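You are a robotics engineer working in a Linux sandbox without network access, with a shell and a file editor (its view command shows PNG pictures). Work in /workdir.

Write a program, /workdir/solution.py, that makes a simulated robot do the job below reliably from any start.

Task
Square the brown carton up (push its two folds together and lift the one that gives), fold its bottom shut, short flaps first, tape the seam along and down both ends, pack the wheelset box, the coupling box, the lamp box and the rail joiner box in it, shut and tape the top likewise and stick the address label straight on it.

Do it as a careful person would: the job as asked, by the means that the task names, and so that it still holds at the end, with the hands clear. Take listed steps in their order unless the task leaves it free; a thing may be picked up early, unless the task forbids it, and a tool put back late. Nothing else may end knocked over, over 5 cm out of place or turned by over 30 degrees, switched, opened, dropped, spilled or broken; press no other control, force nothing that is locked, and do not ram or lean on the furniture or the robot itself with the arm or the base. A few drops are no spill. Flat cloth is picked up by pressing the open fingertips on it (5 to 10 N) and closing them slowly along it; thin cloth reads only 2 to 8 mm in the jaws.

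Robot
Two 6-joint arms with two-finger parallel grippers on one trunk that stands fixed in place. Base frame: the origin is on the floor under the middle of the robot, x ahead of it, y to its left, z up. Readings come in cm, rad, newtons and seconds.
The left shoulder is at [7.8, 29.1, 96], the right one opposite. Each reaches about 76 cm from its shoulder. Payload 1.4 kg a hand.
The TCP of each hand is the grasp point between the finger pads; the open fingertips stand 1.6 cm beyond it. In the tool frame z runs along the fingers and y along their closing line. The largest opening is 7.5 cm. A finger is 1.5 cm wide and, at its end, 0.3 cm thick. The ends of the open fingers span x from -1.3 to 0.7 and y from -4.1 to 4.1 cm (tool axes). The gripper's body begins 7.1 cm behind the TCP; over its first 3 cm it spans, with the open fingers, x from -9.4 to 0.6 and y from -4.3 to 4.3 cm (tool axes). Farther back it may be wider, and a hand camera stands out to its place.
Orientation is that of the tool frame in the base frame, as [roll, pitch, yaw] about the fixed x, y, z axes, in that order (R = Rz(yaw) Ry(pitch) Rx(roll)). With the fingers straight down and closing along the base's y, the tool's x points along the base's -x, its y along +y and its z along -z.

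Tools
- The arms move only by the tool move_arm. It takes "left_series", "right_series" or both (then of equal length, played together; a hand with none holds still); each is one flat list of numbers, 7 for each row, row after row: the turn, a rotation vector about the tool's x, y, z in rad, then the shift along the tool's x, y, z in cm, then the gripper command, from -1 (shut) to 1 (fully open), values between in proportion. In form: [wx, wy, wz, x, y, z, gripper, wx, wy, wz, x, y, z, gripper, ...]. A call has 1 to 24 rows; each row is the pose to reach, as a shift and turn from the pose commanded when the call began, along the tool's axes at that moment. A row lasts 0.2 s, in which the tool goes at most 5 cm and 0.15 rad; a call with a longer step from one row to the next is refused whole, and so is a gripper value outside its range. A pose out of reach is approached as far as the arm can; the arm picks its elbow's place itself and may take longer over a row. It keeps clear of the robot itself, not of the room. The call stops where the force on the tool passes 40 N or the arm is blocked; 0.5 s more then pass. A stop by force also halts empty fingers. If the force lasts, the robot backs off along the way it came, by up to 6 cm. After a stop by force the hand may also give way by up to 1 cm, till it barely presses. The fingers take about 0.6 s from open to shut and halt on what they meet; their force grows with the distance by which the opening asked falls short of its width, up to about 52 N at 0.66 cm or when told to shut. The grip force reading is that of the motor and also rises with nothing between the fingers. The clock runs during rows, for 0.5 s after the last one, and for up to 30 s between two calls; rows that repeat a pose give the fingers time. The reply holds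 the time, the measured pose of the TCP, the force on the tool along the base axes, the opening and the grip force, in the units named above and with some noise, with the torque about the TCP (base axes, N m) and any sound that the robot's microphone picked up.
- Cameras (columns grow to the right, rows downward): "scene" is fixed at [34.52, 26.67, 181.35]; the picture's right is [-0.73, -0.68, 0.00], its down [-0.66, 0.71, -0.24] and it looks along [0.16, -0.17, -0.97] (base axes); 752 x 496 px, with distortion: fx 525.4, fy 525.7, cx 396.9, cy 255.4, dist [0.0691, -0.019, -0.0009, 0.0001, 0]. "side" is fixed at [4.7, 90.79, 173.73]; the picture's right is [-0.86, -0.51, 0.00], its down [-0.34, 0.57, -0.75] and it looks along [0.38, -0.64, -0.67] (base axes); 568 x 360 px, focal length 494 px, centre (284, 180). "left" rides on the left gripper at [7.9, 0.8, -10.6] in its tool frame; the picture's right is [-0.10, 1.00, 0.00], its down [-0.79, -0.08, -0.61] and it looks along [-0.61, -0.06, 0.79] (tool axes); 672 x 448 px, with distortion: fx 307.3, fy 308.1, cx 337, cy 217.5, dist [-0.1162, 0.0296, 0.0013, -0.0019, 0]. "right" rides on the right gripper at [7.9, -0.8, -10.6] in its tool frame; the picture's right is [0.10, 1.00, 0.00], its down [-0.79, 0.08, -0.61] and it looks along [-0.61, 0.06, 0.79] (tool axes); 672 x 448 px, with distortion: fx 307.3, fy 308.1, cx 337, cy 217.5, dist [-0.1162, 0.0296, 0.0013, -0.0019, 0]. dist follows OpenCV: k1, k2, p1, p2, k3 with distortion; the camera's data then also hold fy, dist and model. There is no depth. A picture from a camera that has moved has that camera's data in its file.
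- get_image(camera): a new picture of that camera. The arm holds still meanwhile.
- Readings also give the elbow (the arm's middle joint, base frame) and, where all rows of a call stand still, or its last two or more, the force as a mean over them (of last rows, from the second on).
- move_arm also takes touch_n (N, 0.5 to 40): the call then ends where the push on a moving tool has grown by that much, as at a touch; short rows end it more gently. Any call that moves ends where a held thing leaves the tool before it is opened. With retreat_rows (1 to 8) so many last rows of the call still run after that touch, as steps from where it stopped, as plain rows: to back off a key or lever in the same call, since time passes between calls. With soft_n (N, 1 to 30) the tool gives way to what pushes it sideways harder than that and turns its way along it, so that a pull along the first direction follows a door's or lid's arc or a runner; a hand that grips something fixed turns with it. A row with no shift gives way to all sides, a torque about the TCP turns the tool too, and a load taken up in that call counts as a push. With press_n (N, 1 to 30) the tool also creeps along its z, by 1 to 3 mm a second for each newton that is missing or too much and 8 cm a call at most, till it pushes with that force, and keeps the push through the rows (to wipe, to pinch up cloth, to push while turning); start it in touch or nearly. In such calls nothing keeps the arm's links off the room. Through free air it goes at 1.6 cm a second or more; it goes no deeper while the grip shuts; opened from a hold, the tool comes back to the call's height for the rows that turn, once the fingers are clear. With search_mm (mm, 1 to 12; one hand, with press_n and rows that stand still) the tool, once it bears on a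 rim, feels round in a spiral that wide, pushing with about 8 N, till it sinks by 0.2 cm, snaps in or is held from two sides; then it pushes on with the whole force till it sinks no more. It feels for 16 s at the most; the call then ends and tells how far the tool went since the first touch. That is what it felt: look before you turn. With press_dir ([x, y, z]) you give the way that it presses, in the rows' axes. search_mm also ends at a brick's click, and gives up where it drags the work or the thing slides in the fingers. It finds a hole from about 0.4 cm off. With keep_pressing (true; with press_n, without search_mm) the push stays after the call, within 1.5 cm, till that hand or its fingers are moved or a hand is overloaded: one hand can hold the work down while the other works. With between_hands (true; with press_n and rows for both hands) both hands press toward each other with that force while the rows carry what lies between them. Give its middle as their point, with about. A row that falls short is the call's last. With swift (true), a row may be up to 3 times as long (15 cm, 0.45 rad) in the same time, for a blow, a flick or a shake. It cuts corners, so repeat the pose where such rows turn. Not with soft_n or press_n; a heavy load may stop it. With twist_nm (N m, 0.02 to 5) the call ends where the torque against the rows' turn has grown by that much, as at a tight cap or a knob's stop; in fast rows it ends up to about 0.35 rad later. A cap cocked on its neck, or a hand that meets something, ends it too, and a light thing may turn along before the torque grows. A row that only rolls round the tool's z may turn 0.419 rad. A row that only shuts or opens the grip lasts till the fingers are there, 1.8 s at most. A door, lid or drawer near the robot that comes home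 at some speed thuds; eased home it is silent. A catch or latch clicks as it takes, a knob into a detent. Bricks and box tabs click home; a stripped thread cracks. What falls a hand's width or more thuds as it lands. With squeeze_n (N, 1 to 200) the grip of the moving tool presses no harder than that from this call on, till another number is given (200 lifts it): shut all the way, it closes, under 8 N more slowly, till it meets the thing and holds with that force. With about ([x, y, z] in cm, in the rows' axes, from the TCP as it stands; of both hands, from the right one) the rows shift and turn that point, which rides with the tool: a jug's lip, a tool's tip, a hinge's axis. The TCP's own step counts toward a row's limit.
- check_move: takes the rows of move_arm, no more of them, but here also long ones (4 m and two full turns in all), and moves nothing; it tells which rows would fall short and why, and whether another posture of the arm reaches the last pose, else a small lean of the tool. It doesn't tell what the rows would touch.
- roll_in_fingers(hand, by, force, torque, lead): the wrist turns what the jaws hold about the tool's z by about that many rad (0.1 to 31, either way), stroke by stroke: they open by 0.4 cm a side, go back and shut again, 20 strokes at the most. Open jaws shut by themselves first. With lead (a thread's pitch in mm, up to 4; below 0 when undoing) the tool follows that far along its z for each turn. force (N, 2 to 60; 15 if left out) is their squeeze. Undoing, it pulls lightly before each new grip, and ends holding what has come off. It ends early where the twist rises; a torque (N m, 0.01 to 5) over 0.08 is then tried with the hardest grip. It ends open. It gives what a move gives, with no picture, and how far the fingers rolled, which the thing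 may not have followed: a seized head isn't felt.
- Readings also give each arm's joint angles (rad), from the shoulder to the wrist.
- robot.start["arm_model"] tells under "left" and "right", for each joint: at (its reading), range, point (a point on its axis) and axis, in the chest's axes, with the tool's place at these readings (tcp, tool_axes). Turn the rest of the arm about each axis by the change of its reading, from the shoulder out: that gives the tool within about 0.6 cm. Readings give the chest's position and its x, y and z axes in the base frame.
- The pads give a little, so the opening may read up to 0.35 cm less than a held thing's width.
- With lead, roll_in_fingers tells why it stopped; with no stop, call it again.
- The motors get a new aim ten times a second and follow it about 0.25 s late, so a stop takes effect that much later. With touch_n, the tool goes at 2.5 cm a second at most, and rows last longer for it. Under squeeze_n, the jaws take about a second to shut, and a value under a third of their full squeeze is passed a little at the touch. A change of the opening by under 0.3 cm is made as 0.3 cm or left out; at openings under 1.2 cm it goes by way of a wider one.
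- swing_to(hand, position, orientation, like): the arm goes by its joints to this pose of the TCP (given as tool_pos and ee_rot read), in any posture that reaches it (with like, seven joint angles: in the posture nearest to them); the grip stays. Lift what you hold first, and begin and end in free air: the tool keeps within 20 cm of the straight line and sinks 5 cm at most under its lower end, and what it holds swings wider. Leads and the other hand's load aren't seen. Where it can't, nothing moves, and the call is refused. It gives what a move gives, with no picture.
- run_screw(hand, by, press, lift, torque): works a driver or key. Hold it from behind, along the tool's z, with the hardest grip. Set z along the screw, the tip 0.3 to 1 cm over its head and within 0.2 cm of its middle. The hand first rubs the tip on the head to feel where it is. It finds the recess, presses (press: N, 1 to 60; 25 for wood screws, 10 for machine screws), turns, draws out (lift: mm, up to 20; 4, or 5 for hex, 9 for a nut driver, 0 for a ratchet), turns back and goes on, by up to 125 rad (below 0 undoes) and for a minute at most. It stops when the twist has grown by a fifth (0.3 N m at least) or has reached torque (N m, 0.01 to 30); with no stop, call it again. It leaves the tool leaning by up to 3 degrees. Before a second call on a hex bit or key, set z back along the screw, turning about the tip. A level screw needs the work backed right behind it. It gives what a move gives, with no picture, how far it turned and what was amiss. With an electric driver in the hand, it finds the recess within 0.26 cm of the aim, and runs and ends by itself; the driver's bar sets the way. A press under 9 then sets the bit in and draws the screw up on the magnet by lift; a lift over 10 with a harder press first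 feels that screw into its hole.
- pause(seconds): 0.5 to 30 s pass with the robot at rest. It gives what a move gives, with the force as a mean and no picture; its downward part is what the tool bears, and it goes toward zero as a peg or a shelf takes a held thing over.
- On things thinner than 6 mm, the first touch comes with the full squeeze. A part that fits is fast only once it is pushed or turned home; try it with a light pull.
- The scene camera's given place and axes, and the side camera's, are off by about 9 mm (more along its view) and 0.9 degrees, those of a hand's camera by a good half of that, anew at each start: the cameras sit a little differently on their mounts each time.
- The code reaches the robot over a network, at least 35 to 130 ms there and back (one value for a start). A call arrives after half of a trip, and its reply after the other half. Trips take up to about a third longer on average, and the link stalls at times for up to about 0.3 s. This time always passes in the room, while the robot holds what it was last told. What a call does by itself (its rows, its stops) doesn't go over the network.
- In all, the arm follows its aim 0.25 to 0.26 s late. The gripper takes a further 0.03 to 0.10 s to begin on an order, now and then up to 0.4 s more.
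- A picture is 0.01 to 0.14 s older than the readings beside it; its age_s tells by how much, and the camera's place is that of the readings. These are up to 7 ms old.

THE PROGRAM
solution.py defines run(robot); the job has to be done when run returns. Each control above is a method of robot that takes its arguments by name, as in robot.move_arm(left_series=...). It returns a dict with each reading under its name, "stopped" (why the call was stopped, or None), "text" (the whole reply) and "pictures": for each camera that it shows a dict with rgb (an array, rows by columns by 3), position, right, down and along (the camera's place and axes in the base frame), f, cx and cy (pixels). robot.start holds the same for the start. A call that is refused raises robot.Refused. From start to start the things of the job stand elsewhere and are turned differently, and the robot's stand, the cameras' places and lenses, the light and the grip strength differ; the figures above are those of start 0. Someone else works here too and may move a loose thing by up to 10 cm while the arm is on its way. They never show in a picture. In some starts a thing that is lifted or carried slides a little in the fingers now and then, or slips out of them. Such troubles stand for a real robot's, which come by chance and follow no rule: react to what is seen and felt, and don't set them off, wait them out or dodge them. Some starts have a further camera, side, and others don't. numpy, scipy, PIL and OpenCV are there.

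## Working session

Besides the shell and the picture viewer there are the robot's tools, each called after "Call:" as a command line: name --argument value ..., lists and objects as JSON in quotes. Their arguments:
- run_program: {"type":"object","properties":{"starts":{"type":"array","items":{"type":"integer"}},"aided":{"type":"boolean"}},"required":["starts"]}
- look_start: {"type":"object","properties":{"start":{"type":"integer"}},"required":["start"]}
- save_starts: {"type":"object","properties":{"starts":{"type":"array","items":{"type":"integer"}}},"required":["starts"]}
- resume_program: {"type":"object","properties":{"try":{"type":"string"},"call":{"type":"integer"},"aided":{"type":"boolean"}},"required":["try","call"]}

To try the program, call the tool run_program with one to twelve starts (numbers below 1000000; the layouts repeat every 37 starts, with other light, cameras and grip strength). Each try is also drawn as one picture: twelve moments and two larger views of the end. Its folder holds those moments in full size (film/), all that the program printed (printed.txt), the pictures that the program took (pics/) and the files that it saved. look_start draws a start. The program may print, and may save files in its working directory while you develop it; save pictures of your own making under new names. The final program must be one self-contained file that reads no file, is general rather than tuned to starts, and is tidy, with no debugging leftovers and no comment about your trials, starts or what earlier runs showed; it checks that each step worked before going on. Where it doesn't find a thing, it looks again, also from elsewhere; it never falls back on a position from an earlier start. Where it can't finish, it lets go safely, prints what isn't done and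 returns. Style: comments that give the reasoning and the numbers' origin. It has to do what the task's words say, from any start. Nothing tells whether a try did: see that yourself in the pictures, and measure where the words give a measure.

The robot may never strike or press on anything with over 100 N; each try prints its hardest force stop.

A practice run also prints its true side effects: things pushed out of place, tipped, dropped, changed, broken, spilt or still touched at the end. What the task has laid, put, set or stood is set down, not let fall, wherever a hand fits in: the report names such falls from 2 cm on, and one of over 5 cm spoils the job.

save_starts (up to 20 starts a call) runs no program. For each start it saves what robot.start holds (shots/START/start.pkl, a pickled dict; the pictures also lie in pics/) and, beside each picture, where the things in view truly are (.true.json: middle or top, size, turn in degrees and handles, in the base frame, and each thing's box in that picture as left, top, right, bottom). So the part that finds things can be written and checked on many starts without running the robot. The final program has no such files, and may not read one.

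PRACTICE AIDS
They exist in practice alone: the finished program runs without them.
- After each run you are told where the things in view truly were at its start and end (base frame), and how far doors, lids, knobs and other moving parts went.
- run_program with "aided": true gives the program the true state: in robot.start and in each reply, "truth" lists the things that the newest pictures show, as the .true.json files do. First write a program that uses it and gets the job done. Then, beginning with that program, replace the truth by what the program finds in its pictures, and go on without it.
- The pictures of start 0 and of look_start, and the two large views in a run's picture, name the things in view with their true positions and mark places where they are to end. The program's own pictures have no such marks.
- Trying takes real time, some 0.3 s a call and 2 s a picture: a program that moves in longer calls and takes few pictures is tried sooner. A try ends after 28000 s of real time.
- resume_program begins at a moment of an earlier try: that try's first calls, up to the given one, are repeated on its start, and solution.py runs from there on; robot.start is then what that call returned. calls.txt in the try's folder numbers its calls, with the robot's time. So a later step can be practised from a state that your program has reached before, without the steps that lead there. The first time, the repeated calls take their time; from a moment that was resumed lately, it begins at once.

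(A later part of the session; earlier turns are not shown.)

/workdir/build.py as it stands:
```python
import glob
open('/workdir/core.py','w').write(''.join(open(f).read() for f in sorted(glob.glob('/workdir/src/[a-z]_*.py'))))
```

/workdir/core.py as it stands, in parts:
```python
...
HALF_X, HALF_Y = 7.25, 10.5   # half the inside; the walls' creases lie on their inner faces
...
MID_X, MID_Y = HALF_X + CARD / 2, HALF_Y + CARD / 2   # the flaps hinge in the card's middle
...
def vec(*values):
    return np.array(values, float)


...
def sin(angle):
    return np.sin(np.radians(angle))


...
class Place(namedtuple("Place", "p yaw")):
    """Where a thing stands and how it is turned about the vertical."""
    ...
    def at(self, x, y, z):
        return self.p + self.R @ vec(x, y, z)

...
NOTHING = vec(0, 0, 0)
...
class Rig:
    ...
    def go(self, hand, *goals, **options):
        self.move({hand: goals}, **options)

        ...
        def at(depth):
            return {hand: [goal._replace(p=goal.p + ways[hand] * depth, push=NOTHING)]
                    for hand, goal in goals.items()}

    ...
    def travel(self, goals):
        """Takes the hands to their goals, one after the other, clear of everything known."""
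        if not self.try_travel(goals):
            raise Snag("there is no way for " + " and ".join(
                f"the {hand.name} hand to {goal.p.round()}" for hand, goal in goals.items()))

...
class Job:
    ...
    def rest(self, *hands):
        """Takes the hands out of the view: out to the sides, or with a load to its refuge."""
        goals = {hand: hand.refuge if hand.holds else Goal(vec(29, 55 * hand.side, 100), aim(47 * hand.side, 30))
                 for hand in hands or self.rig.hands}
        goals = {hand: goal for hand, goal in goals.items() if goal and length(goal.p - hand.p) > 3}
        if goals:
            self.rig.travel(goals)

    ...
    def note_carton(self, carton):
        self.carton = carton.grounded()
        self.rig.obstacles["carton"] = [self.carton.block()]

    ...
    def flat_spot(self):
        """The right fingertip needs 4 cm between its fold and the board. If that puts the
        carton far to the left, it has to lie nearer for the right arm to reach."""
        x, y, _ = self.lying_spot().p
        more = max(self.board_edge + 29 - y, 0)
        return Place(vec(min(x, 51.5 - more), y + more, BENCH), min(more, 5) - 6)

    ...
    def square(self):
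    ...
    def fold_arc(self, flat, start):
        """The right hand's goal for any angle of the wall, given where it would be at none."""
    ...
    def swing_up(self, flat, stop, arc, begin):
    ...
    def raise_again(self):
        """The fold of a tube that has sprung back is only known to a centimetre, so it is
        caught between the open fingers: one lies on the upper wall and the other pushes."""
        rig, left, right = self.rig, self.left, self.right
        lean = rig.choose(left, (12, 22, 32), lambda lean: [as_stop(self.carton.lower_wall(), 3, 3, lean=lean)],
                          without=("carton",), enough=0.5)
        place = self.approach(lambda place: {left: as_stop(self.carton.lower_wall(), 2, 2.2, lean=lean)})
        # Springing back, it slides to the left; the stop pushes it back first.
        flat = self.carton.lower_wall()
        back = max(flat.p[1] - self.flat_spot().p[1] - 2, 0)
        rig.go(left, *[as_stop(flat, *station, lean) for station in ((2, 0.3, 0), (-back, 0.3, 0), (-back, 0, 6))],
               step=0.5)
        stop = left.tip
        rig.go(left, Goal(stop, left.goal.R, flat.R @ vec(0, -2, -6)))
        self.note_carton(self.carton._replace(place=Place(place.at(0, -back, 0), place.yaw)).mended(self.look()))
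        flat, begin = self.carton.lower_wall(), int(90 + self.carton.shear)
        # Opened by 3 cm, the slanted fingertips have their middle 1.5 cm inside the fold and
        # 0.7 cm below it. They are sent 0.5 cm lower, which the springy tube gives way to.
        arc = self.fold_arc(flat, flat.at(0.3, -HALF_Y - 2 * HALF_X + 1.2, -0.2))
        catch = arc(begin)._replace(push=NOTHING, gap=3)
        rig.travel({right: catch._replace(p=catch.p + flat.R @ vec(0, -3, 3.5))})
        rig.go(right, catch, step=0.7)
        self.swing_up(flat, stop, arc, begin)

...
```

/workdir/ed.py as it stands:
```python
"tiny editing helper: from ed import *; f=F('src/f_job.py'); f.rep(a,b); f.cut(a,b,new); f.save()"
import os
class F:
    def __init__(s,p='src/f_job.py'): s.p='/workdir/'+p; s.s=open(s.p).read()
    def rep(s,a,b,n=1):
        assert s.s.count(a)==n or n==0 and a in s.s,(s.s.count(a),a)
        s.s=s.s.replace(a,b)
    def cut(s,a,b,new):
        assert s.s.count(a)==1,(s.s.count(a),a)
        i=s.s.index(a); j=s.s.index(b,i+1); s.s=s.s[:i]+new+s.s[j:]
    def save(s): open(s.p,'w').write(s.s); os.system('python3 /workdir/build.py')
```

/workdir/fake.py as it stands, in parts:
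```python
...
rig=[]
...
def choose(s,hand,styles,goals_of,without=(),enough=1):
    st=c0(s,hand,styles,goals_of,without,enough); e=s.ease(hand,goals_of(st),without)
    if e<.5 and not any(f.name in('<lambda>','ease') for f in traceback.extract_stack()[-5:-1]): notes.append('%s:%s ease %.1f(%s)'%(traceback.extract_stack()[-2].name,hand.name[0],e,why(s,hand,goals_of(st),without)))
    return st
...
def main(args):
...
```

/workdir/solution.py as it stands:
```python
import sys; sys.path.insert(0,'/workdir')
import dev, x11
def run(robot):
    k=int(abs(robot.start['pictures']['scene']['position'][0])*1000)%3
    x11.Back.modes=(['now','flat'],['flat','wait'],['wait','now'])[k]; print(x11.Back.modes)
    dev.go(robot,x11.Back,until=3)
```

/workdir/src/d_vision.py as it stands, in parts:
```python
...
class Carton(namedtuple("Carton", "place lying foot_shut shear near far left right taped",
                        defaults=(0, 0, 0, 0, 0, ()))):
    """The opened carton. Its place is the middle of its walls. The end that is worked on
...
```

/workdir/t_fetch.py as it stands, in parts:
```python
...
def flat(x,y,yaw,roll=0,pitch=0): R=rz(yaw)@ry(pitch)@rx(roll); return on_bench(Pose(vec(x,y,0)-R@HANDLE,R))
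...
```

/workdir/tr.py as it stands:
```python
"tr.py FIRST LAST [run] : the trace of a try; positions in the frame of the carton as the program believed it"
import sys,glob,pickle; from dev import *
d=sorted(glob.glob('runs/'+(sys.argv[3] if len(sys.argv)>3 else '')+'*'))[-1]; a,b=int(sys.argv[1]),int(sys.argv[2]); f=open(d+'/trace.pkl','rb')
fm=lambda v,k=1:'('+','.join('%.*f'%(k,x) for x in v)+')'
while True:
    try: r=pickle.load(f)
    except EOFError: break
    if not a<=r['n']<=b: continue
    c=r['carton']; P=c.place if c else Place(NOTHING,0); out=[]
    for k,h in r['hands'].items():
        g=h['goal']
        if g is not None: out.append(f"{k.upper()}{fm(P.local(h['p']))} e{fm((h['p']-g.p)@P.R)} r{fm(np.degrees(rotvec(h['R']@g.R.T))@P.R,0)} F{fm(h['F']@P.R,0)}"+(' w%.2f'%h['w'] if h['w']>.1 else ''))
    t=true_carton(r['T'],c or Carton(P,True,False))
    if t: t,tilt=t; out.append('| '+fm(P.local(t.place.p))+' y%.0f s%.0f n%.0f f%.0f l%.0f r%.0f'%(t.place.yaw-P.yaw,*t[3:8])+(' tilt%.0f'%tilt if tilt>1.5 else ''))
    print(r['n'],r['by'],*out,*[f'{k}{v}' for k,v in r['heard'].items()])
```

Call:
run_program --starts '[36,0,7,10,3]' --aided true

```text
start 36: the program ran to its end; ended at 331 s after 124 calls; force stops 0; side effects: none; picture: runs/110_start36/film.png
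truly, at the start (base frame, cm): wheelset box middle [45.0, -7.7, 83.1], turned 0.0 degrees; brown carton inside top [44.0, 25.5, 87.6], turned -90.0 degrees; coupling box middle [44.9, -17.1, 82.6], turned 2.0 degrees; lamp box middle [55.3, -7.7, 82.8], turned -2.0 degrees; rail joiner box middle [55.0, -17.1, 82.7], turned -2.0 degrees; address label middle [67.0, -12.5, 88.9], turned -90.0 degrees; brown carton left bottom flap middle [40.1, 28.8, 80.8], turned to 0.0 degrees (shut 90.0, open 0.0); brown carton front bottom flap middle [39.7, 25.5, 80.2], turned to 0.0 degrees (shut 90.0, open 0.0); spares board middle [56.0, -12.5, 80.7], turned -90.0 degrees; brown carton back bottom flap middle [39.7, 11.0, 81.1], turned to 0.0 degrees (shut 90.0, open 0.0); brown carton left wall middle [48.0, 28.8, 80.8], turned to 2.0 degrees (shut 90.0, open 0.0); brown carton back wall middle [48.0, 11.0, 81.1], turned to 178.0 degrees (shut 90.0, open 0.0); brown carton left top flap middle [55.9, 28.8, 80.8], turned to 0.0 degrees (shut 90.0, open 0.0); brown carton front top flap middle [56.3, 25.5, 80.2], turned to 0.0 degrees (shut 90.0, open 0.0); label feeder middle [69.6, -12.5, 85.1], turned -90.0 degrees; brown carton back top flap middle [56.3, 11.0, 81.1], turned to 0.0 degrees (shut 90.0, open 0.0)
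truly, at the end (base frame, cm): brown carton middle [51.0, 28.7, 80.2], turned -90.0 degrees; wheelset box middle [45.0, -7.7, 83.1], turned 0.0 degrees; brown carton inside top [47.0, 28.7, 87.6], turned -90.0 degrees; coupling box middle [44.9, -17.1, 82.6], turned 2.0 degrees; lamp box middle [55.3, -7.7, 82.8], turned -2.0 degrees; rail joiner box middle [55.0, -17.1, 82.7], turned -2.0 degrees; address label middle [67.0, -12.5, 88.9], turned -90.0 degrees; red tape gun middle [42.0, 58.9, 82.9], turned 97.0 degrees; brown carton left bottom flap middle [43.2, 39.5, 87.6], turned to 1.3 degrees (shut 90.0, open 0.0); brown carton back bottom flap middle [42.7, 29.0, 95.0], turned to 0.0 degrees (shut 90.0, open 0.0); brown carton left wall middle [51.1, 39.5, 87.6], turned to 91.0 degrees (shut 90.0, open 0.0); brown carton back wall middle [51.0, 28.9, 95.0], turned to 89.0 degrees (shut 90.0, open 0.0); brown carton front bottom flap middle [42.7, 28.7, 80.2], turned to 0.4 degrees (shut 90.0, open 0.0); brown carton left top flap middle [58.9, 39.4, 87.6], turned to 0.0 degrees (shut 90.0, open 0.0); brown carton back top flap middle [59.2, 28.9, 95.0], turned to 0.0 degrees (shut 90.0, open 0.0); brown carton right bottom flap middle [43.0, 18.2, 87.6], turned to -0.0 degrees (shut 90.0, open 0.0)
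truly, parts that move: brown carton left bottom flap turns from 90 (shut) to 0 (open) degrees: 0 at the start, 0 to 2 on the way, 1.3 at the end; brown carton front bottom flap turns from 90 (shut) to 0 (open) degrees: 0 at the start, 0 to 1.1 on the way, 0.4 at the end; brown carton back bottom flap turns from 90 (shut) to 0 (open) degrees: 0 at the start, 0 to 0 on the way, 0 at the end; brown carton left wall turns from 90 (shut) to 0 (open) degrees: 2 at the start, 2 to 135 on the way, 91 at the end; brown carton back wall turns from 90 (shut) to 0 (open) degrees: 178 at the start, 45 to 178 on the way, 89 at the end; brown carton left top flap turns from 90 (shut) to 0 (open) degrees: 0 at the start, 0 to 0 on the way, 0 at the end; brown carton front top flap turns from 90 (shut) to 0 (open) degrees: 0 at the start, 0 to 1.2 on the way, 1.2 at the end; brown carton back top flap turns from 90 (shut) to 0 (open) degrees: 0 at the start, 0 to 0 on the way, 0 at the end
['now', 'flat']
[2] ## seen 67 [50.  24.9 84.1] -7 s-58 n0 f0 l0 r0 true [49.8 24.5 84.2] -7 s-59 n0 f0 l0 r-0
[2] the carton doesn't stay square.
[2] ## seen 73 [49.9 24.9 84.1] -7 s-58 n0 f0 l0 r0 true [49.8 24.5 84.2] -7 s-59 n0 f0 l0 r-0
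[2] ## raised 83 [50.4 29.3 87.6] -6 s3 n0 f0 l0 r-0 thought [50.3 28.8 87.6] -7 s0 n0 f0 l0 r0 Fr [-0.9, -2.2, 12.3]
[2] ## seen 88 [50.3 27.1 84.6] -4 s-53 n0 f0 l0 r0 true [50.2 26.8 84.7] -5 s-54 n1 f0 l0 r-0
[2] ## seen 94 [49.8 23.6 82.7] -5 s-70 n0 f0 l0 r0 true [50.1 25.4 81.4] -5 s-82 n0 f0 l0 rnan
[2] the carton doesn't stay square.
[2] ## seen 100 [50.  25.4 82.1] -5 s-75 n0 f0 l0 r0 true [50.1 25.4 81.4] -5 s-82 n0 f0 l0 rnan
[2] ## raised 110 [50.4 29.7 87.6] -4 s5 n0 f0 l0 r-0 thought [50.4 29.4 87.6] -4 s0 n0 f0 l0 r0 Fr [-0.2, -2.8, 11.9]
[2] ## seen 124 [51.1 28.8 87.6] -0 s0 n0 f0 l0 r0 true [51.  28.8 87.6] -0 s1 n0 f0 l1 r-0
[2] end call 124 t 331.1 real 307 s

start 0: the program ran to its end; ended at 385 s after 169 calls; force stops 0; side effects: none; picture: runs/110_start0/film.png
truly, at the start (base frame, cm): brown carton middle [48.3, 27.5, 80.2], turned -67.0 degrees; wheelset box middle [51.1, -7.7, 83.1], turned -2.0 degrees; brown carton inside top [44.7, 25.9, 87.6], turned -67.0 degrees; coupling box middle [50.7, -17.1, 82.6], turned 0.0 degrees; lamp box middle [61.4, -8.1, 82.8], turned -4.0 degrees; rail joiner box middle [60.8, -17.4, 82.7], turned -4.0 degrees; address label middle [73.0, -13.2, 88.9], turned -92.0 degrees; brown carton front bottom flap middle [40.8, 24.2, 80.2], turned to 0.0 degrees (shut 90.0, open 0.0); brown carton left bottom flap middle [39.8, 27.3, 80.8], turned to 0.0 degrees (shut 90.0, open 0.0); brown carton back bottom flap middle [46.5, 10.9, 81.1], turned to 0.0 degrees (shut 90.0, open 0.0); spares board middle [62.0, -12.9, 80.7], turned -92.0 degrees; brown carton right bottom flap middle [48.2, 8.1, 80.4], turned to -0.0 degrees (shut 90.0, open 0.0); brown carton left wall middle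 [47.0, 30.5, 80.8], turned to 2.0 degrees (shut 90.0, open 0.0); brown carton back wall middle [54.1, 14.2, 81.1], turned to 178.0 degrees (shut 90.0, open 0.0); brown carton right wall middle [55.4, 11.2, 80.4], turned to 2.0 degrees (shut 90.0, open 0.0); brown carton left top flap middle [54.3, 33.6, 80.8], turned to 0.0 degrees (shut 90.0, open 0.0)
truly, at the end (base frame, cm): brown carton middle [50.6, 26.5, 80.2], turned -75.0 degrees; wheelset box middle [51.1, -7.8, 83.1], turned -2.0 degrees; brown carton inside top [46.7, 25.5, 87.6], turned -75.0 degrees; coupling box middle [50.7, -17.1, 82.6], turned 0.0 degrees; lamp box middle [61.4, -8.1, 82.8], turned -4.0 degrees; rail joiner box middle [60.8, -17.4, 82.7], turned -4.0 degrees; address label middle [73.0, -13.2, 88.9], turned -92.0 degrees; red tape gun middle [46.0, 58.8, 82.9], turned 102.0 degrees; brown carton left bottom flap middle [41.7, 29.4, 85.1], turned to 0.0 degrees (shut 90.0, open 0.0); brown carton left wall middle [49.3, 31.3, 85.1], turned to 39.1 degrees (shut 90.0, open 0.0); brown carton left top flap middle [56.9, 33.3, 85.1], turned to 0.0 degrees (shut 90.0, open 0.0); brown carton front bottom flap middle [42.6, 24.4, 80.2], turned to 0.1 degrees (shut 90.0, open 0.0)
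truly, parts that move: brown carton front bottom flap turns from 90 (shut) to 0 (open) degrees: 0 at the start, 0 to 0.1 on the way, 0.1 at the end; brown carton left bottom flap turns from 90 (shut) to 0 (open) degrees: 0 at the start, 0 to 0 on the way, 0 at the end; brown carton back bottom flap turns from 90 (shut) to 0 (open) degrees: 0 at the start, 0 to 0.5 on the way, 0.5 at the end; brown carton right bottom flap turns from 90 (shut) to 0 (open) degrees: -0 at the start, -0.1 to -0 on the way, -0.1 at the end; brown carton left wall turns from 90 (shut) to 0 (open) degrees: 2 at the start, 2 to 93.3 on the way, 39.1 at the end; brown carton back wall turns from 90 (shut) to 0 (open) degrees: 178 at the start, 86.7 to 178 on the way, 140.9 at the end; brown carton right wall turns from 90 (shut) to 0 (open) degrees: 2 at the start, 2 to 93.3 on the way, 43.3 at the end; brown carton left top flap turns from 90 (shut) to 0 (open) degrees: 0 at the start, 0 to 0 on the way, 0 at the end
['wait', 'now']
[2] the right hand can't reach [53.  9. 88.].
[2] ## seen 96 [51.8 25.  85.4] 8 s-45 n0 f0 l0 r0 true [51.5 24.9 85.4] 8 s-47 n0 f0 l0 rnan
[2] the carton doesn't stay square.
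[2] ## seen 102 [51.8 25.  85.4] 8 s-45 n0 f0 l0 r0 true [51.5 24.9 85.4] 8 s-47 n0 f0 l0 rnan
[2] ## raised 112 [51.1 28.7 87.6] 9 s3 n0 f0 l0 r-0 thought [51.3 28.  87.6] 8 s0 n0 f0 l0 r0 Fr [-0.5, -1.2, 14.8]
[2] ## seen 117 [51.7 26.4 85.4] 10 s-45 n0 f0 l0 r0 true [51.4 26.4 85.4] 10 s-47 n0 f0 l0 rnan
[2] the carton doesn't stay square.
[2] ## seen 123 [51.7 26.4 85.4] 10 s-45 n0 f0 l0 r0 true [51.4 26.4 85.4] 10 s-47 n0 f0 l0 rnan
[2] there is no way for the right hand to [56.  6. 93.].
[2] ## seen 134 [52.1 22.7 85.4] 11 s-45 n0 f0 l0 r0 true [51.9 22.6 85.1] 11 s-50 n0 f0 l0 rnan
[2] there is no way for the right hand to [56.  5. 93.].
[2] ## seen 145 [52.1 22.3 85.4] 12 s-45 n0 f0 l0 r0 true [51.9 22.1 85.1] 13 s-50 n0 f0 l0 rnan
[2] there is no way for the right hand to [56.  5. 93.].
[2] ## seen 156 [52.1 21.7 85.4] 13 s-45 n0 f0 l0 r0 true [51.9 21.5 84.9] 13 s-50 n0 fnan l0 rnan
[2] FAILED at call 161 Snag('there is no way for the right hand to [56.  4. 93.]') ['attempt:1414']
[2] end call 169 t 384.4 real 366 s

start 7: the program ran to its end; ended at 324 s after 124 calls; force stops 0; side effects: none; picture: runs/110_start7/film.png
truly, at the start (base frame, cm): brown carton middle [52.4, 20.8, 80.2], turned -105.0 degrees; wheelset box middle [51.7, -17.9, 83.1], turned 0.0 degrees; brown carton inside top [48.6, 21.8, 87.6], turned -105.0 degrees; coupling box middle [51.6, -27.3, 82.6], turned 2.0 degrees; lamp box middle [62.0, -17.9, 82.8], turned -2.0 degrees; rail joiner box middle [61.7, -27.3, 82.7], turned -2.0 degrees; address label middle [73.7, -22.6, 88.9], turned -90.0 degrees; brown carton back bottom flap middle [40.7, 9.0, 81.1], turned to 0.0 degrees (shut 90.0, open 0.0); brown carton right bottom flap middle [40.2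, 5.7, 80.4], turned to -0.0 degrees (shut 90.0, open 0.0); brown carton front bottom flap middle [44.4, 23.0, 80.2], turned to 0.0 degrees (shut 90.0, open 0.0); brown carton left bottom flap middle [45.7, 26.0, 80.8], turned to 0.0 degrees (shut 90.0, open 0.0); brown carton back wall middle [48.7, 6.8, 81.1], turned to 178.0 degrees (shut 90.0, open 0.0); brown carton right wall middle [47.8, 3.6, 80.4], turned to 2.0 degrees (shut 90.0, open 0.0); brown carton left wall middle [53.3, 24.0, 80.8], turned to 2.0 degrees (shut 90.0, open 0.0); brown carton back top flap middle [56.6, 4.7, 81.1], turned to 0.0 degrees (shut 90.0, open 0.0); brown carton right top flap middle [55.4, 1.6, 80.4], turned to -0.0 degrees (shut 90.0, open 0.0)
truly, at the end (base frame, cm): brown carton middle [51.9, 22.8, 80.2], turned -91.0 degrees; wheelset box middle [51.7, -17.9, 83.1], turned 0.0 degrees; brown carton inside top [48.0, 22.8, 87.6], turned -91.0 degrees; coupling box middle [51.6, -27.3, 82.6], turned 2.0 degrees; lamp box middle [62.0, -17.9, 82.8], turned -2.0 degrees; rail joiner box middle [61.7, -27.3, 82.7], turned -2.0 degrees; address label middle [73.7, -22.6, 88.9], turned -90.0 degrees; red tape gun middle [45.0, 58.9, 82.9], turned 101.0 degrees; brown carton left bottom flap middle [44.2, 33.9, 87.6], turned to 0.0 degrees (shut 90.0, open 0.0); brown carton left wall middle [52.1, 33.8, 87.6], turned to 92.2 degrees (shut 90.0, open 0.0); brown carton back bottom flap middle [43.7, 23.5, 95.0], turned to 0.0 degrees (shut 90.0, open 0.0); brown carton back wall middle [51.9, 23.4, 95.0], turned to 87.8 degrees (shut 90.0, open 0.0); brown carton left top flap middle [59.9, 33.7, 87.6], turned to 0.0 degrees (shut 90.0, open 0.0); brown carton front bottom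 flap middle [43.7, 22.9, 80.2], turned to 0.6 degrees (shut 90.0, open 0.0); brown carton back top flap middle [60.2, 23.3, 95.0], turned to 0.0 degrees (shut 90.0, open 0.0)
truly, parts that move: brown carton back bottom flap turns from 90 (shut) to 0 (open) degrees: 0 at the start, 0 to 0 on the way, 0 at the end; brown carton right bottom flap turns from 90 (shut) to 0 (open) degrees: -0 at the start, -0 to -0 on the way, -0 at the end; brown carton front bottom flap turns from 90 (shut) to 0 (open) degrees: 0 at the start, 0 to 0.6 on the way, 0.6 at the end; brown carton left bottom flap turns from 90 (shut) to 0 (open) degrees: 0 at the start, 0 to 0 on the way, 0 at the end; brown carton back wall turns from 90 (shut) to 0 (open) degrees: 178 at the start, 45 to 178 on the way, 87.8 at the end; brown carton right wall turns from 90 (shut) to 0 (open) degrees: 2 at the start, 2 to 135 on the way, 92.2 at the end; brown carton left wall turns from 90 (shut) to 0 (open) degrees: 2 at the start, 2 to 135 on the way, 92.2 at the end; brown carton back top flap turns from 90 (shut) to 0 (open) degrees: 0 at the start, 0 to 0 on the way, 0 at the end
['now', 'flat']
[2] ## seen 67 [51.3 19.6 84.4] -11 s-55 n0 f0 l0 r0 true [51.1 19.2 84.4] -11 s-57 n0 f0 l0 rnan
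[2] the carton doesn't stay square.
[2] ## seen 73 [51.3 19.5 84.4] -11 s-55 n0 f0 l0 r0 true [51.1 19.2 84.4] -11 s-57 n0 f0 l0 rnan
[2] ## raised 83 [52.2 23.7 87.6] -10 s6 n0 f0 l0 r0 thought [51.9 22.8 87.6] -11 s0 n0 f0 l0 r0 Fr [-1.3, -2.1, 13.7]
[2] ## seen 88 [51.4 22.4 84.9] -4 s-50 n0 f0 l0 r0 true [51.3 22.1 85. ] -3 s-51 n1 f0 l0 rnan
[2] ## seen 94 [51.  19.3 82.7] -4 s-70 n0 f0 l0 r0 true [51.2 20.6 81. ] -4 s-80 n1 fnan l0 rnan
[2] the carton doesn't stay square.
[2] ## seen 100 [51.2 20.9 82.1] -4 s-75 n0 f0 l0 r0 true [51.2 20.6 81. ] -4 s-80 n1 fnan l0 rnan
[2] ## raised 110 [51.7 23.8 87.5] -1 s8 n1 f0 l0 r-0 thought [51.6 23.5 87.6] -3 s0 n0 f0 l0 r0 Fr [-1.8, -1.0, 13.1]
[2] ## seen 124 [52.1 23.1 87.6] -1 s0 n0 f0 l0 r0 true [51.9 23.1 87.6] -1 s2 n1 f0 l0 rnan
[2] end call 124 t 324.1 real 312 s

start 10: the program ran to its end; ended at 305 s after 119 calls; force stops 0; side effects: none; picture: runs/110_start10/film.png
truly, at the start (base frame, cm): brown carton middle [48.4, 25.7, 80.2], turned -92.0 degrees; wheelset box middle [52.4, -7.5, 83.1], turned -1.0 degrees; brown carton inside top [44.4, 25.9, 87.6], turned -92.0 degrees; coupling box middle [52.2, -16.9, 82.6], turned 1.0 degrees; lamp box middle [62.7, -7.6, 82.8], turned -3.0 degrees; rail joiner box middle [62.3, -17.0, 82.7], turned -3.0 degrees; address label middle [74.4, -12.6, 88.9], turned -91.0 degrees; brown carton back bottom flap middle [39.6, 11.5, 81.1], turned to 0.0 degrees (shut 90.0, open 0.0); brown carton front bottom flap middle [40.1, 26.0, 80.2], turned to 0.0 degrees (shut 90.0, open 0.0); brown carton left bottom flap middle [40.6, 29.2, 80.8], turned to 0.0 degrees (shut 90.0, open 0.0); spares board middle [63.4, -12.5, 80.7], turned -91.0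 degrees; brown carton back wall middle [47.9, 11.2, 81.1], turned to 178.0 degrees (shut 90.0, open 0.0); brown carton right wall middle [47.8, 8.0, 80.4], turned to 2.0 degrees (shut 90.0, open 0.0); brown carton left wall middle [48.5, 29.0, 80.8], turned to 2.0 degrees (shut 90.0, open 0.0); brown carton back top flap middle [56.1, 11.0, 81.1], turned to 0.0 degrees (shut 90.0, open 0.0); brown carton right top flap middle [55.6, 7.7, 80.4], turned to -0.0 degrees (shut 90.0, open 0.0)
truly, at the end (base frame, cm): brown carton middle [51.0, 29.3, 80.2], turned -94.0 degrees; wheelset box middle [52.4, -7.5, 83.1], turned -1.0 degrees; brown carton inside top [47.0, 29.6, 87.6], turned -94.0 degrees; coupling box middle [52.2, -16.9, 82.6], turned 1.0 degrees; lamp box middle [62.7, -7.6, 82.8], turned -3.0 degrees; rail joiner box middle [62.3, -17.0, 82.7], turned -3.0 degrees; address label middle [74.4, -12.6, 88.9], turned -91.0 degrees; brown carton left bottom flap middle [43.8, 40.5, 87.6], turned to 0.7 degrees (shut 90.0, open 0.0); red tape gun middle [45.4, 60.8, 82.9], turned 92.0 degrees; brown carton back bottom flap middle [42.7, 30.0, 95.0], turned to 0.0 degrees (shut 90.0, open 0.0); brown carton left wall middle [51.6, 40.1, 87.6], turned to 90.7 degrees (shut 90.0, open 0.0); brown carton back wall middle [51.0, 29.5, 95.0], turned to 89.3 degrees (shut 90.0, open 0.0); brown carton front bottom flap middle [42.7, 29.8, 80.2], turned to 0.2 degrees (shut 90.0, open 0.0); brown carton left top flap middle [59.5, 39.6, 87.6], turned to 0.0 degrees (shut 90.0, open 0.0); brown carton right bottom flap middle [42.4, 19.2, 87.6], turned to 0.1 degrees (shut 90.0, open 0.0); brown carton back top flap middle [59.2, 29.0, 95.0], turned to 0.0 degrees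 (shut 90.0, open 0.0)
truly, parts that move: brown carton back bottom flap turns from 90 (shut) to 0 (open) degrees: 0 at the start, 0 to 0 on the way, 0 at the end; brown carton front bottom flap turns from 90 (shut) to 0 (open) degrees: 0 at the start, 0 to 0.3 on the way, 0.2 at the end; brown carton left bottom flap turns from 90 (shut) to 0 (open) degrees: 0 at the start, 0 to 0.7 on the way, 0.7 at the end; brown carton back wall turns from 90 (shut) to 0 (open) degrees: 178 at the start, 45 to 178 on the way, 89.3 at the end; brown carton right wall turns from 90 (shut) to 0 (open) degrees: 2 at the start, 2 to 135 on the way, 90.7 at the end; brown carton left wall turns from 90 (shut) to 0 (open) degrees: 2 at the start, 2 to 135 on the way, 90.7 at the end; brown carton back top flap turns from 90 (shut) to 0 (open) degrees: 0 at the start, 0 to 0 on the way, 0 at the end; brown carton right top flap turns from 90 (shut) to 0 (open) degrees: -0 at the start, -0 to -0 on the way, -0 at the end
['wait', 'now']
[2] ## seen 67 [50.2 26.  85.4] -7 s-45 n0 f0 l0 r0 true [50.2 25.7 85.2] -6 s-48 n0 f0 l0 r0
[2] the carton doesn't stay square.
[2] ## seen 73 [50.2 26.1 85.4] -6 s-45 n0 f0 l0 r0 true [50.2 25.7 85.2] -6 s-48 n0 f0 l0 r0
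[2] ## raised 83 [50.3 28.8 84.6] -8 s-57 n0 f0 l1 r0 thought [50.5 29.2 87.6] -6 s0 n0 f0 l0 r0 Fr [-1.4, -11.9, 3.6]
[2] ## seen 88 [50.9 29.2 84.9] -5 s-50 n0 f0 l0 r0 true [50.8 29.  85.2] -5 s-48 n0 f0 l1 r0
[2] the carton doesn't stay square.
[2] ## seen 94 [50.9 29.2 85. ] -5 s-49 n0 f0 l0 r0 true [50.8 29.  85.2] -5 s-48 n0 f0 l1 r0
[2] ## raised 104 [50.9 30.  87.6] -4 s5 n0 f0 l1 r0 thought [50.8 29.4 87.6] -4 s0 n0 f0 l0 r0 Fr [-0.1, -2.0, 13.2]
[2] ## seen 119 [50.9 29.5 87.6] -4 s0 n0 f0 l0 r0 true [51.  29.4 87.6] -3 s1 n0 f0 l1 r0
[2] end call 119 t 304.8 real 296 s

start 3: the program ran to its end; ended at 329 s after 131 calls; force stops 0; side effects: none; picture: runs/110_start3/film.png
truly, at the start (base frame, cm): brown carton middle [44.9, 33.0, 80.2], turned -79.0 degrees; wheelset box middle [70.1, -20.5, 83.1], turned 165.0 degrees; brown carton inside top [41.0, 32.2, 87.6], turned -79.0 degrees; coupling box middle [72.7, -11.5, 82.6], turned 167.0 degrees; lamp box middle [60.2, -17.8, 82.8], turned 163.0 degrees; rail joiner box middle [62.9, -8.8, 82.7], turned 163.0 degrees; address label middle [50.1, -10.1, 88.9], turned 75.0 degrees; label feeder middle [47.6, -9.4, 85.1], turned 75.0 degrees; brown carton back bottom flap middle [39.6, 17.1, 81.1], turned to 0.0 degrees (shut 90.0, open 0.0); brown carton front bottom flap middle [36.8, 31.3, 80.2], turned to 0.0 degrees (shut 90.0, open 0.0); spares board middle [60.8, -13.0, 80.7], turned 75.0 degrees; brown carton left bottom flap middle [36.5, 34.6, 80.8], turned to 0.0 degrees (shut 90.0, open 0.0); brown carton back wall middle [47.7, 18.7, 81.1], turned to 178.0 degrees (shut 90.0, open 0.0); brown carton left wall middle [44.2, 36.2, 80.8], turned to 2.0 degrees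 (shut 90.0, open 0.0); brown carton back top flap middle [55.8, 20.4, 81.1], turned to 0.0 degrees (shut 90.0, open 0.0); brown carton front top flap middle [53.0, 34.6, 80.2], turned to 0.0 degrees (shut 90.0, open 0.0)
truly, at the end (base frame, cm): brown carton middle [47.3, 32.7, 80.2], turned -87.0 degrees; wheelset box middle [70.1, -20.5, 83.1], turned 165.0 degrees; brown carton inside top [43.4, 32.4, 87.6], turned -87.0 degrees; coupling box middle [72.7, -11.5, 82.6], turned 167.0 degrees; lamp box middle [60.2, -17.8, 82.8], turned 163.0 degrees; rail joiner box middle [62.9, -8.8, 82.7], turned 163.0 degrees; address label middle [50.1, -10.1, 88.9], turned 75.0 degrees; brown carton left bottom flap middle [38.9, 42.9, 87.6], turned to 0.0 degrees (shut 90.0, open 0.0); red tape gun middle [41.2, 62.1, 82.9], turned 126.0 degrees; brown carton left wall middle [46.7, 43.4, 87.6], turned to 90.2 degrees (shut 90.0, open 0.0); brown carton back bottom flap middle [39.1, 32.2, 95.0], turned to 0.0 degrees (shut 90.0, open 0.0); brown carton back wall middle [47.3, 32.7, 95.0], turned to 89.8 degrees (shut 90.0, open 0.0); brown carton left top flap middle [54.6, 43.8, 87.6], turned to 0.0 degrees (shut 90.0, open 0.0); brown carton front bottom flap middle [39.1, 32.2, 80.2], turned to 0.1 degrees (shut 90.0, open 0.0); brown carton back top flap middle [55.6, 33.2, 95.0], turned to 0.0 degrees (shut 90.0, open 0.0); brown carton right bottom flap middle [40.1, 21.6, 87.6], turned to 0.0 degrees (shut 90.0, open 0.0)
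truly, parts that move: brown carton back bottom flap turns from 90 (shut) to 0 (open) degrees: 0 at the start, 0 to 0 on the way, 0 at the end; brown carton front bottom flap turns from 90 (shut) to 0 (open) degrees: 0 at the start, 0 to 0.2 on the way, 0.1 at the end; brown carton left bottom flap turns from 90 (shut) to 0 (open) degrees: 0 at the start, 0 to 0 on the way, 0 at the end; brown carton back wall turns from 90 (shut) to 0 (open) degrees: 178 at the start, 45 to 178 on the way, 89.8 at the end; brown carton left wall turns from 90 (shut) to 0 (open) degrees: 2 at the start, 2 to 135 on the way, 90.2 at the end; brown carton back top flap turns from 90 (shut) to 0 (open) degrees: 0 at the start, 0 to 0 on the way, 0 at the end; brown carton front top flap turns from 90 (shut) to 0 (open) degrees: 0 at the start, 0 to 0.1 on the way, 0.1 at the end; brown carton left top flap turns from 90 (shut) to 0 (open) degrees: 0 at the start, 0 to 0 on the way, 0 at the end
['wait', 'now']
[2] ## seen 80 [47.3 29.9 85.4] 0 s-45 n0 f0 l0 r0 true [47.2 29.4 85.5] 0 s-46 n0 f0 l0 r0
[2] the carton doesn't stay square.
[2] ## seen 86 [47.3 29.9 85.4] 0 s-45 n0 f0 l0 r0 true [47.2 29.4 85.5] 0 s-46 n0 f0 l0 r0
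[2] ## raised 96 [47.2 33.3 87.6] 1 s5 n0 f0 l0 r0 thought [47.2 32.7 87.6] 0 s0 n0 f0 l0 r0 Fr [-2.2, -1.3, 13.6]
[2] ## seen 101 [47.4 31.3 85.4] 3 s-45 n0 f0 l0 r0 true [47.2 30.8 85.5] 3 s-45 n0 f0 l0 r0
[2] the carton doesn't stay square.
[2] ## seen 107 [47.4 31.3 85.4] 3 s-45 n0 f0 l0 r0 true [47.2 30.8 85.5] 3 s-45 n0 f0 l0 r0
[2] ## raised 117 [47.2 33.1 87.6] 3 s4 n0 f0 l0 r0 thought [47.2 32.5 87.6] 2 s0 n0 f0 l0 r0 Fr [-0.6, -1.1, 14.6]
[2] ## seen 131 [47.5 32.8 87.6] 3 s0 n0 f0 l0 r0 true [47.3 32.7 87.6] 4 s0 n0 f0 l0 r0
[2] end call 131 t 329.0 real 324 s
```

```bash
cd /workdir; cp core.py solution.py; cut -c1-200 runs/110_start0/log.txt | sed -n 8,40p; python3 tr.py 50 92 110_start0 2>&1 | cut -c1-220 | tail -45
```

```text
    gun [46.2 44.8] 0 err [-0.9 -2. ]
   calibrated: things off [ 0.3 -0.1] sd [0.1 0.1] zeros [ 0  0  0  2  0 -1] [ 0  0  0 -3  0  1]
[1] call 31 t65 lay the tape gun ready
[2] call 39 t79 square the carton up
    flat carton [52.1 26.7] 6 err [ 0.3 -0.3]
Once more, since the right hand can't reach [53.  9. 88.].
   snag at call 56
    flat carton [51.7 25.2] 9 err [0.2 0.2]
    flat carton [51.8 25.2] 9 err [0.2 0.2]
    96 true [51.5 24.9 85.4] 8 s-47 n0 f0 l0 rnan tilt 0 | err [0.3 0. ] -0 s+2
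## seen 96 [51.8 25.  85.4] 8 s-45 n0 f0 l0 r0 true [51.5 24.9 85.4] 8 s-47 n0 f0 l0 rnan
Once more, since the carton doesn't stay square.
   snag at call 96
    102 true [51.5 24.9 85.4] 8 s-47 n0 f0 l0 rnan tilt 0 | err [0.3 0. ] -0 s+2 n-0 f-0 l+0 r+nan
## seen 102 [51.8 25.  85.4] 8 s-45 n0 f0 l0 r0 true [51.5 24.9 85.4] 8 s-47 n0 f0 l0 rnan
## raised 112 [51.1 28.7 87.6] 9 s3 n0 f0 l0 r-0 thought [51.3 28.  87.6] 8 s0 n0 f0 l0 r0 Fr [-0.5, -1.2, 14.8]
    117 true [51.4 26.4 85.4] 10 s-47 n0 f0 l0 rnan tilt 0 | err [ 0.3 -0. ] -0 s+2
## seen 117 [51.7 26.4 85.4] 10 s-45 n0 f0 l0 r0 true [51.4 26.4 85.4] 10 s-47 n0 f0 l0 rnan
Once more, since the carton doesn't stay square.
   snag at call 117
    123 true [51.4 26.4 85.4] 10 s-47 n0 f0 l0 rnan tilt 0 | err [0.3 0. ] -0 s+2 n-0 f-0 l+0 r+nan
## seen 123 [51.7 26.4 85.4] 10 s-45 n0 f0 l0 r0 true [51.4 26.4 85.4] 10 s-47 n0 f0 l0 rnan
Once more, since there is no way for the right hand to [56.  6. 93.].
   snag at call 128
    134 true [51.9 22.6 85.1] 11 s-50 n0 f0 l0 rnan tilt 0 | err [0.2 0.1] 0 s+5 n-0 f-0 l+0 r+nan
## seen 134 [52.1 22.7 85.4] 11 s-45 n0 f0 l0 r0 true [51.9 22.6 85.1] 11 s-50 n0 f0 l0 rnan
Once more, since there is no way for the right hand to [56.  5. 93.].
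   snag at call 139
    145 true [51.9 22.1 85.1] 13 s-50 n0 f0 l0 rnan tilt 0 | err [0.1 0.1] -0 s+6 n-0 f-0 l+0 r+nan
## seen 145 [52.1 22.3 85.4] 12 s-45 n0 f0 l0 r0 true [51.9 22.1 85.1] 13 s-50 n0 f0 l0 rnan
Once more, since there is no way for the right hand to [56.  5. 93.].
   snag at call 150
    156 true [51.9 21.5 84.9] 13 s-50 n0 fnan l0 rnan tilt 0 | err [0.2 0.2] 0 s+6 n-0 f+nan l+0 r+nan
50 raise_wall:1984 L(50.9,39.0,80.0) e(-0.3,0.3,-0.2) r(1,1,0) F(-1,1,5) R(54.8,0.2,80.2) e(-0.4,-0.2,-0.0) r(-0,1,0) F(2,-2,8) | (52.6,19.7,80.6) y6 s-88 n0 fnan l0 r0
51 raise_wall:1985 L(50.8,39.0,79.9) e(-0.1,0.0,-0.1) r(0,1,0) F(2,0,7) | (52.6,19.7,80.6) y6 s-88 n0 fnan l0 r0
52 raise_wall:1986 R(54.7,0.3,80.9) e(-0.1,0.1,-0.2) r(0,0,0) F(-2,-1,-1) | (52.6,19.7,80.6) y6 s-88 n0 fnan l0 r0
53 raise_wall:1986 R(54.8,0.3,81.1) e(-0.1,0.1,-0.2) r(0,0,0) F(-0,-0,-0) | (52.6,19.7,80.6) y6 s-88 n0 fnan l0 r0
54 raise_wall:1987 R(54.6,3.5,81.2) e(0.1,-0.2,-0.0) r(-0,-0,0) F(0,-0,-1) | (52.5,21.0,80.6) y5 s-88 n0 f0 l0 r0
55 raise_wall:1989 L(50.8,38.9,79.9) e(-0.0,-0.2,-0.0) r(-1,-0,0) F(1,4,9) R(54.4,4.8,84.2) e(-0.2,1.3,0.4) r(3,-0,1) F(-0,-1,-0) | (52.5,21.0,80.7) y5 s-88 nnan f0 l0 r0
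56 raise_wall:1991 L(49.5,35.5,80.3) e(-1.3,-3.6,0.3) r(-9,3,-1) F(1,1,-0) R(52.9,9.9,87.6) e(-1.7,6.3,3.8) r(15,0,7) F(4,1,-1) | (52.7,17.9,80.7) y9 s-88 nnan f0 l0 r0
56 let_go:1978 L(49.5,35.5,80.3) e(-1.7,-3.2,-3.7) r(-9,3,-1) F(1,1,-0) R(52.9,9.9,87.6) e(-2.3,9.5,3.6) r(15,0,7) F(4,1,-1) | (52.7,17.9,80.7) y9 s-88 nnan f0 l0 r0
57 clear_hands:1423 L(49.4,35.5,80.2) e(-0.0,0.0,-0.0) r(0,-0,-0) F(1,0,1) R(52.9,10.0,87.7) e(0.0,0.1,0.1) r(0,-0,0) F(-1,-2,0) | (52.7,17.9,80.7) y9 s-88 nnan f0 l0 r0
58 clear_hands:1440 L(48.3,37.3,85.3) e(-0.0,0.0,-0.4) r(0,0,0) F(2,0,0) | (52.7,17.9,80.7) y9 s-88 nnan f0 l0 r0
59 clear_hands:1440 R(48.9,9.9,89.6) e(0.1,-0.0,-0.1) r(0,0,0) F(3,2,-0) | (52.7,17.9,80.7) y9 s-88 n0 f0 l0 r0
60 try_travel:560 L(29.1,55.0,99.8) e(0.1,-0.0,-0.2) r(-0,0,-0) F(2,2,2) | (52.7,17.9,80.6) y9 s-88 n0 f0 l0 r0
61 try_travel:560 R(29.3,-54.8,99.7) e(0.3,0.2,-0.3) r(0,-0,0) F(2,-1,1) | (52.7,17.7,79.7) y9 s-88 n0 fnan l0 rnan
62 try_travel:560 L(52.1,31.6,85.1) e(-0.1,0.0,-0.0) r(0,-0,0) F(-3,-0,-1) | (52.7,17.8,80.7) y9 s-88 n0 f0 l0 rnan
63 try_travel:560 R(50.1,7.7,85.4) e(-0.3,0.0,0.0) r(0,0,-0) F(-2,-2,0) | (52.7,17.8,80.6) y9 s-88 n0 f0 l0 r0
65 try_travel:560 L(28.9,55.1,100.1) e(-0.1,0.1,0.1) r(-0,0,-0) F(1,1,0) | (52.7,17.9,80.6) y9 s-88 n0 f0 l0 r0
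66 try_travel:560 R(29.0,-55.2,99.9) e(0.0,-0.2,-0.1) r(-0,-0,-0) F(1,-0,1) | (52.7,17.7,79.7) y9 s-88 n0 fnan l0 rnan
68 try_travel:560 L(51.6,30.1,85.2) e(0.1,0.1,0.1) r(-0,-0,0) F(3,-0,-0) | (52.7,17.8,80.7) y9 s-88 n0 f0 l0 rnan
69 try_travel:560 R(51.6,6.2,85.6) e(0.4,0.1,0.2) r(0,0,-0) F(-3,-2,-0) | (52.7,17.8,80.6) y9 s-88 n0 f0 l0 r0
71 drag_flat:1930 L(52.6,31.0,85.0) e(0.0,-0.1,-0.1) r(-0,0,0) F(-0,0,0) R(45.9,8.1,85.1) e(0.0,0.1,-0.3) r(-0,-0,0) F(0,0,-0) | (52.7,17.8,80.6) y9 s-88 n0 f0 l0 r-0
72 try_travel:560 L(29.5,55.1,100.2) e(0.5,0.1,0.2) r(0,-0,-0) F(1,0,1) | (52.7,17.9,80.6) y9 s-88 n0 f0 l0 r-0
73 try_travel:560 R(28.9,-54.9,100.0) e(-0.1,0.1,-0.0) r(-0,0,-0) F(1,-1,0) | (52.8,17.7,79.7) y9 s-88 n0 fnan l0 rnan
75 try_travel:560 L(50.3,37.3,82.1) e(0.0,0.1,-0.1) r(-0,-0,-0) F(-2,-1,1) | (52.7,17.8,80.7) y9 s-88 n0 f0 l0 rnan
76 try_travel:560 R(56.2,-0.8,82.4) e(0.0,0.1,0.2) r(0,-0,-0) F(1,0,1) | (52.7,17.9,80.6) y9 s-88 nnan f0 l0 r-0
78 raise_wall:1984 L(49.9,37.3,80.0) e(-0.4,0.2,-0.2) r(1,1,0) F(-1,1,4) R(56.1,-0.7,80.4) e(-0.1,0.2,0.2) r(0,0,-0) F(-0,-1,7) | (52.7,17.9,80.6) y9 s-88 nnan f0 l0 r-0
79 raise_wall:1985 L(49.9,37.4,79.9) e(-0.0,0.1,-0.1) r(0,0,0) F(0,2,10) | (52.7,17.9,80.6) y9 s-88 nnan f0 l0 r-0
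80 raise_wall:1986 R(55.9,-0.6,81.4) e(-0.2,0.1,0.0) r(0,0,0) F(4,2,-1) | (52.7,17.9,80.6) y9 s-88 nnan f0 l0 r-0
81 raise_wall:1986 R(56.2,-0.7,81.4) e(-0.1,0.2,0.1) r(0,-0,-0) F(-4,-1,-1) | (52.7,17.9,80.6) y9 s-88 nnan f0 l0 r-0
82 raise_wall:1986 R(56.1,-0.7,81.3) e(-0.1,0.2,-0.0) r(0,0,0) F(4,2,-0) | (52.7,17.9,80.6) y9 s-88 nnan f0 l0 r-0
83 raise_wall:1987 R(55.8,2.3,81.2) e(0.1,-0.4,-0.1) r(-1,-0,-0) F(-0,-2,0) | (52.5,19.5,80.6) y8 s-88 n0 fnan l0 r-0
84 raise_wall:1989 L(49.9,37.2,79.9) e(0.0,-0.2,0.0) r(-0,0,0) F(-1,3,10) R(55.8,2.6,83.9) e(0.0,0.3,0.2) r(1,-1,0) F(3,-2,-0) | (52.4,19.5,81.8) y8 s-88 n0 fnan l0 r-0
85 raise_wall:1991 L(49.8,37.1,79.9) e(-0.1,-0.3,0.0) r(-1,-0,-0) F(-3,18,15) R(55.8,4.2,84.9) e(0.0,1.9,1.2) r(4,-1,2) F(6,-20,4) | (52.7,20.2,82.4) y9 s-74 n0 fnan l0 r-0
86 raise_wall:1993 L(49.8,37.4,80.0) e(-0.0,0.0,0.1) r(0,-1,-0) F(-2,11,12) R(55.7,3.7,84.4) e(-0.1,1.4,0.7) r(3,-1,2) F(-1,-10,1) | (52.5,20.2,82.2) y9 s-76 n0 fnan l0 r-0
87 raise_wall:1995 R(54.7,4.7,87.9) e(-0.7,-0.1,-1.1) r(-2,2,0) F(-1,-12,1) | (51.8,20.6,83.5) y6 s-64 n0 fnan l0 r-0
88 swing_up:2024 R(0.5,-13.0,7.1) e(0.2,-0.2,-0.4) r(-0,0,-0) F(-2,-5,14) | (-0.4,-1.5,0.0) y-1 s-9 n0 fnan l0 r-0
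89 swing_up:2025 L(-0.2,14.3,-4.7) e(0.0,-0.0,-0.0) r(-0,0,0) F(-1,-0,-1) | (-0.3,-1.5,-0.1) y-1 s-10 nnan f0 l0 r-0
90 swing_up:2026 R(0.4,-10.4,7.3) e(0.1,0.4,-0.2) r(1,-0,0) F(-1,-2,12) | (-0.3,-0.1,-0.0) y-1 s1 nnan f0 l0 r-0
92 lean_over:12 R(0.2,-13.6,8.7) e(-0.1,0.2,-0.3) r(-0,0,-0) F(-1,-0,-0) | (-0.5,-2.2,-2.2) y-1 s-47 nnan f0 l0 r-0
```

```bash
cd /workdir; python3 - <<'E'
from ed import *
f=F()
f.cut('''        arc = self.fold_arc(flat, flat.at(0.3, -HALF_Y - 2 * HALF_X + 1.2, -0.2))''','''        self.swing_up(flat, stop, arc, begin)''','''        plain = self.fold_arc(flat, flat.at(0.3, -HALF_Y - 2 * HALF_X + 1.2, -0.2))

        def arc(slant, angle):
            """The hand reaches farther if it slants from the first as it would at a later angle."""
            return plain(angle)._replace(R=plain(max(angle, slant)).R, gap=3)

        def catch(slant):
            goal = arc(slant, begin)._replace(push=NOTHING)
            return goal._replace(p=goal.p + flat.R @ vec(0, -3, 3.5)), goal

        slant = rig.choose(right, (0, 50, 65, 80), catch, without=("carton",), enough=0.5)
        rig.travel({right: catch(slant)[0]})
        rig.go(right, catch(slant)[1], step=0.7)
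''')
f.rep("        self.swing_up(flat, stop, arc, begin)","        self.swing_up(flat, stop, partial(arc, slant), begin)")
f.save()
E
cat > t_dry11.py <<'E'
import fake,sys
from fake import *
class D(Dry):
    def steps(s):
        def again(a,yaw):
            s.rest(); w=Place(s.flat_spot().p+vec(.5,5,0),yaw)
            s.note_carton(Carton(Place(w.at(0,MID_X*sin(a),0),yaw),True,False,a))
            try: s.square()
            except Snag as e: fake.notes.append(f'FAIL {a} {yaw} {e}')
        return super().steps()[:3]+[('again%d'%a,partial(again,a,yaw)) for a in(-74,-45,-16) for yaw in (-14,13)]
fake.Dry=D; fake.main(sys.argv[1:])
E
(python3 t_dry11.py 0 3 7 > d0.txt 2>&1 &  python3 t_dry11.py 10 20 36 > d1.txt 2>&1; wait); cat d0.txt d1.txt | cut -c1-900
```

```text
0 calls 127 rows 1392 18s raise_again:l ease 0.3(0:D) raise_again:l ease -0.9(0:gun#-82) fold_arc:r ease -1.6(1:D) raise_again:r ease -0.2(1:wheels#-32) [4](-0.23, 'r', 'D', 'swing_up') raise_again:l ease 0.3(0:D) raise_again:l ease -0.9(0:gun#-82) fold_arc:r ease -1.6(1:D) raise_again:r ease 0.5(0:D) [6](-0.23, 'r', 'D', 'swing_up') raise_again:l ease 0.3(0:D) raise_again:l ease -0.9(0:gun#-82) fold_arc:r ease -1.6(1:D) raise_again:r ease -0.9(0:D) FAIL -16 13 there is no way for the right hand to [57. 13. 97.]
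3 calls 128 rows 1357 20s raise_again:l ease 0.0(0:gun#-78) raise_again:l ease -0.9(0:gun#-82) fold_arc:r ease -1.5(1:D) raise_again:r ease -0.3(0:label#-32) [4](-0.21, 'r', 'D', 'swing_up') raise_again:l ease 0.0(0:gun#-78) raise_again:l ease -0.9(0:gun#-82) fold_arc:r ease -1.5(1:D) raise_again:r ease 0.4(1:label#-31) [6](-0.21, 'r', 'D', 'swing_up') raise_again:l ease 0.0(0:gun#-78) raise_again:l ease -0.9(0:gun#-82) fold_arc:r ease -1.5(1:D) raise_again:r ease -0.4(1:D) FAIL -16 13 there is no way for the right hand to [53. 17. 97.]
7 calls 138 rows 1449 14s fold_arc:r ease -0.2(0:D) [4](0.0, 'r', 'D', 'swing_up') fold_arc:r ease -0.2(0:D) fold_arc:r ease -0.2(0:D)
10 calls 126 rows 1346 19s raise_again:l ease 0.2(0:D) raise_again:l ease -0.9(0:gun#-84) fold_arc:r ease -1.6(1:D) raise_again:r ease 0.2(1:wheels#-36) [4](-0.23, 'r', 'D', 'swing_up') raise_again:l ease 0.2(0:D) raise_again:l ease -0.9(0:gun#-84) fold_arc:r ease -1.6(1:D) raise_again:r ease 0.5(0:D) [6](-0.23, 'r', 'D', 'swing_up') raise_again:l ease 0.2(0:D) raise_again:l ease -0.9(0:gun#-84) fold_arc:r ease -1.6(1:D) raise_again:r ease -0.9(0:D) FAIL -16 13 there is no way for the right hand to [57. 13. 97.]
20 calls 138 rows 1452 14s fold_arc:r ease -0.2(0:D) [4](0.0, 'r', 'D', 'swing_up') fold_arc:r ease -0.2(0:D) fold_arc:r ease -0.2(0:D)
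36 calls 126 rows 1326 30s raise_again:l ease 0.3(0:D) raise_again:l ease -0.4(0:gun#-78) fold_arc:r ease -1.6(0:D) raise_again:r ease -0.3(0:D) [4](-0.22, 'r', 'D', 'swing_up') raise_again:l ease 0.3(0:D) raise_again:l ease -0.4(0:gun#-78) fold_arc:r ease -1.6(0:D) [6](-0.22, 'r', 'D', 'swing_up') raise_again:l ease 0.3(0:D) raise_again:l ease -0.4(0:gun#-78) fold_arc:r ease -1.6(0:D) raise_again:r ease -0.9(0:D) FAIL -16 13 there is no way for the right hand to [57. 12. 97.]
```

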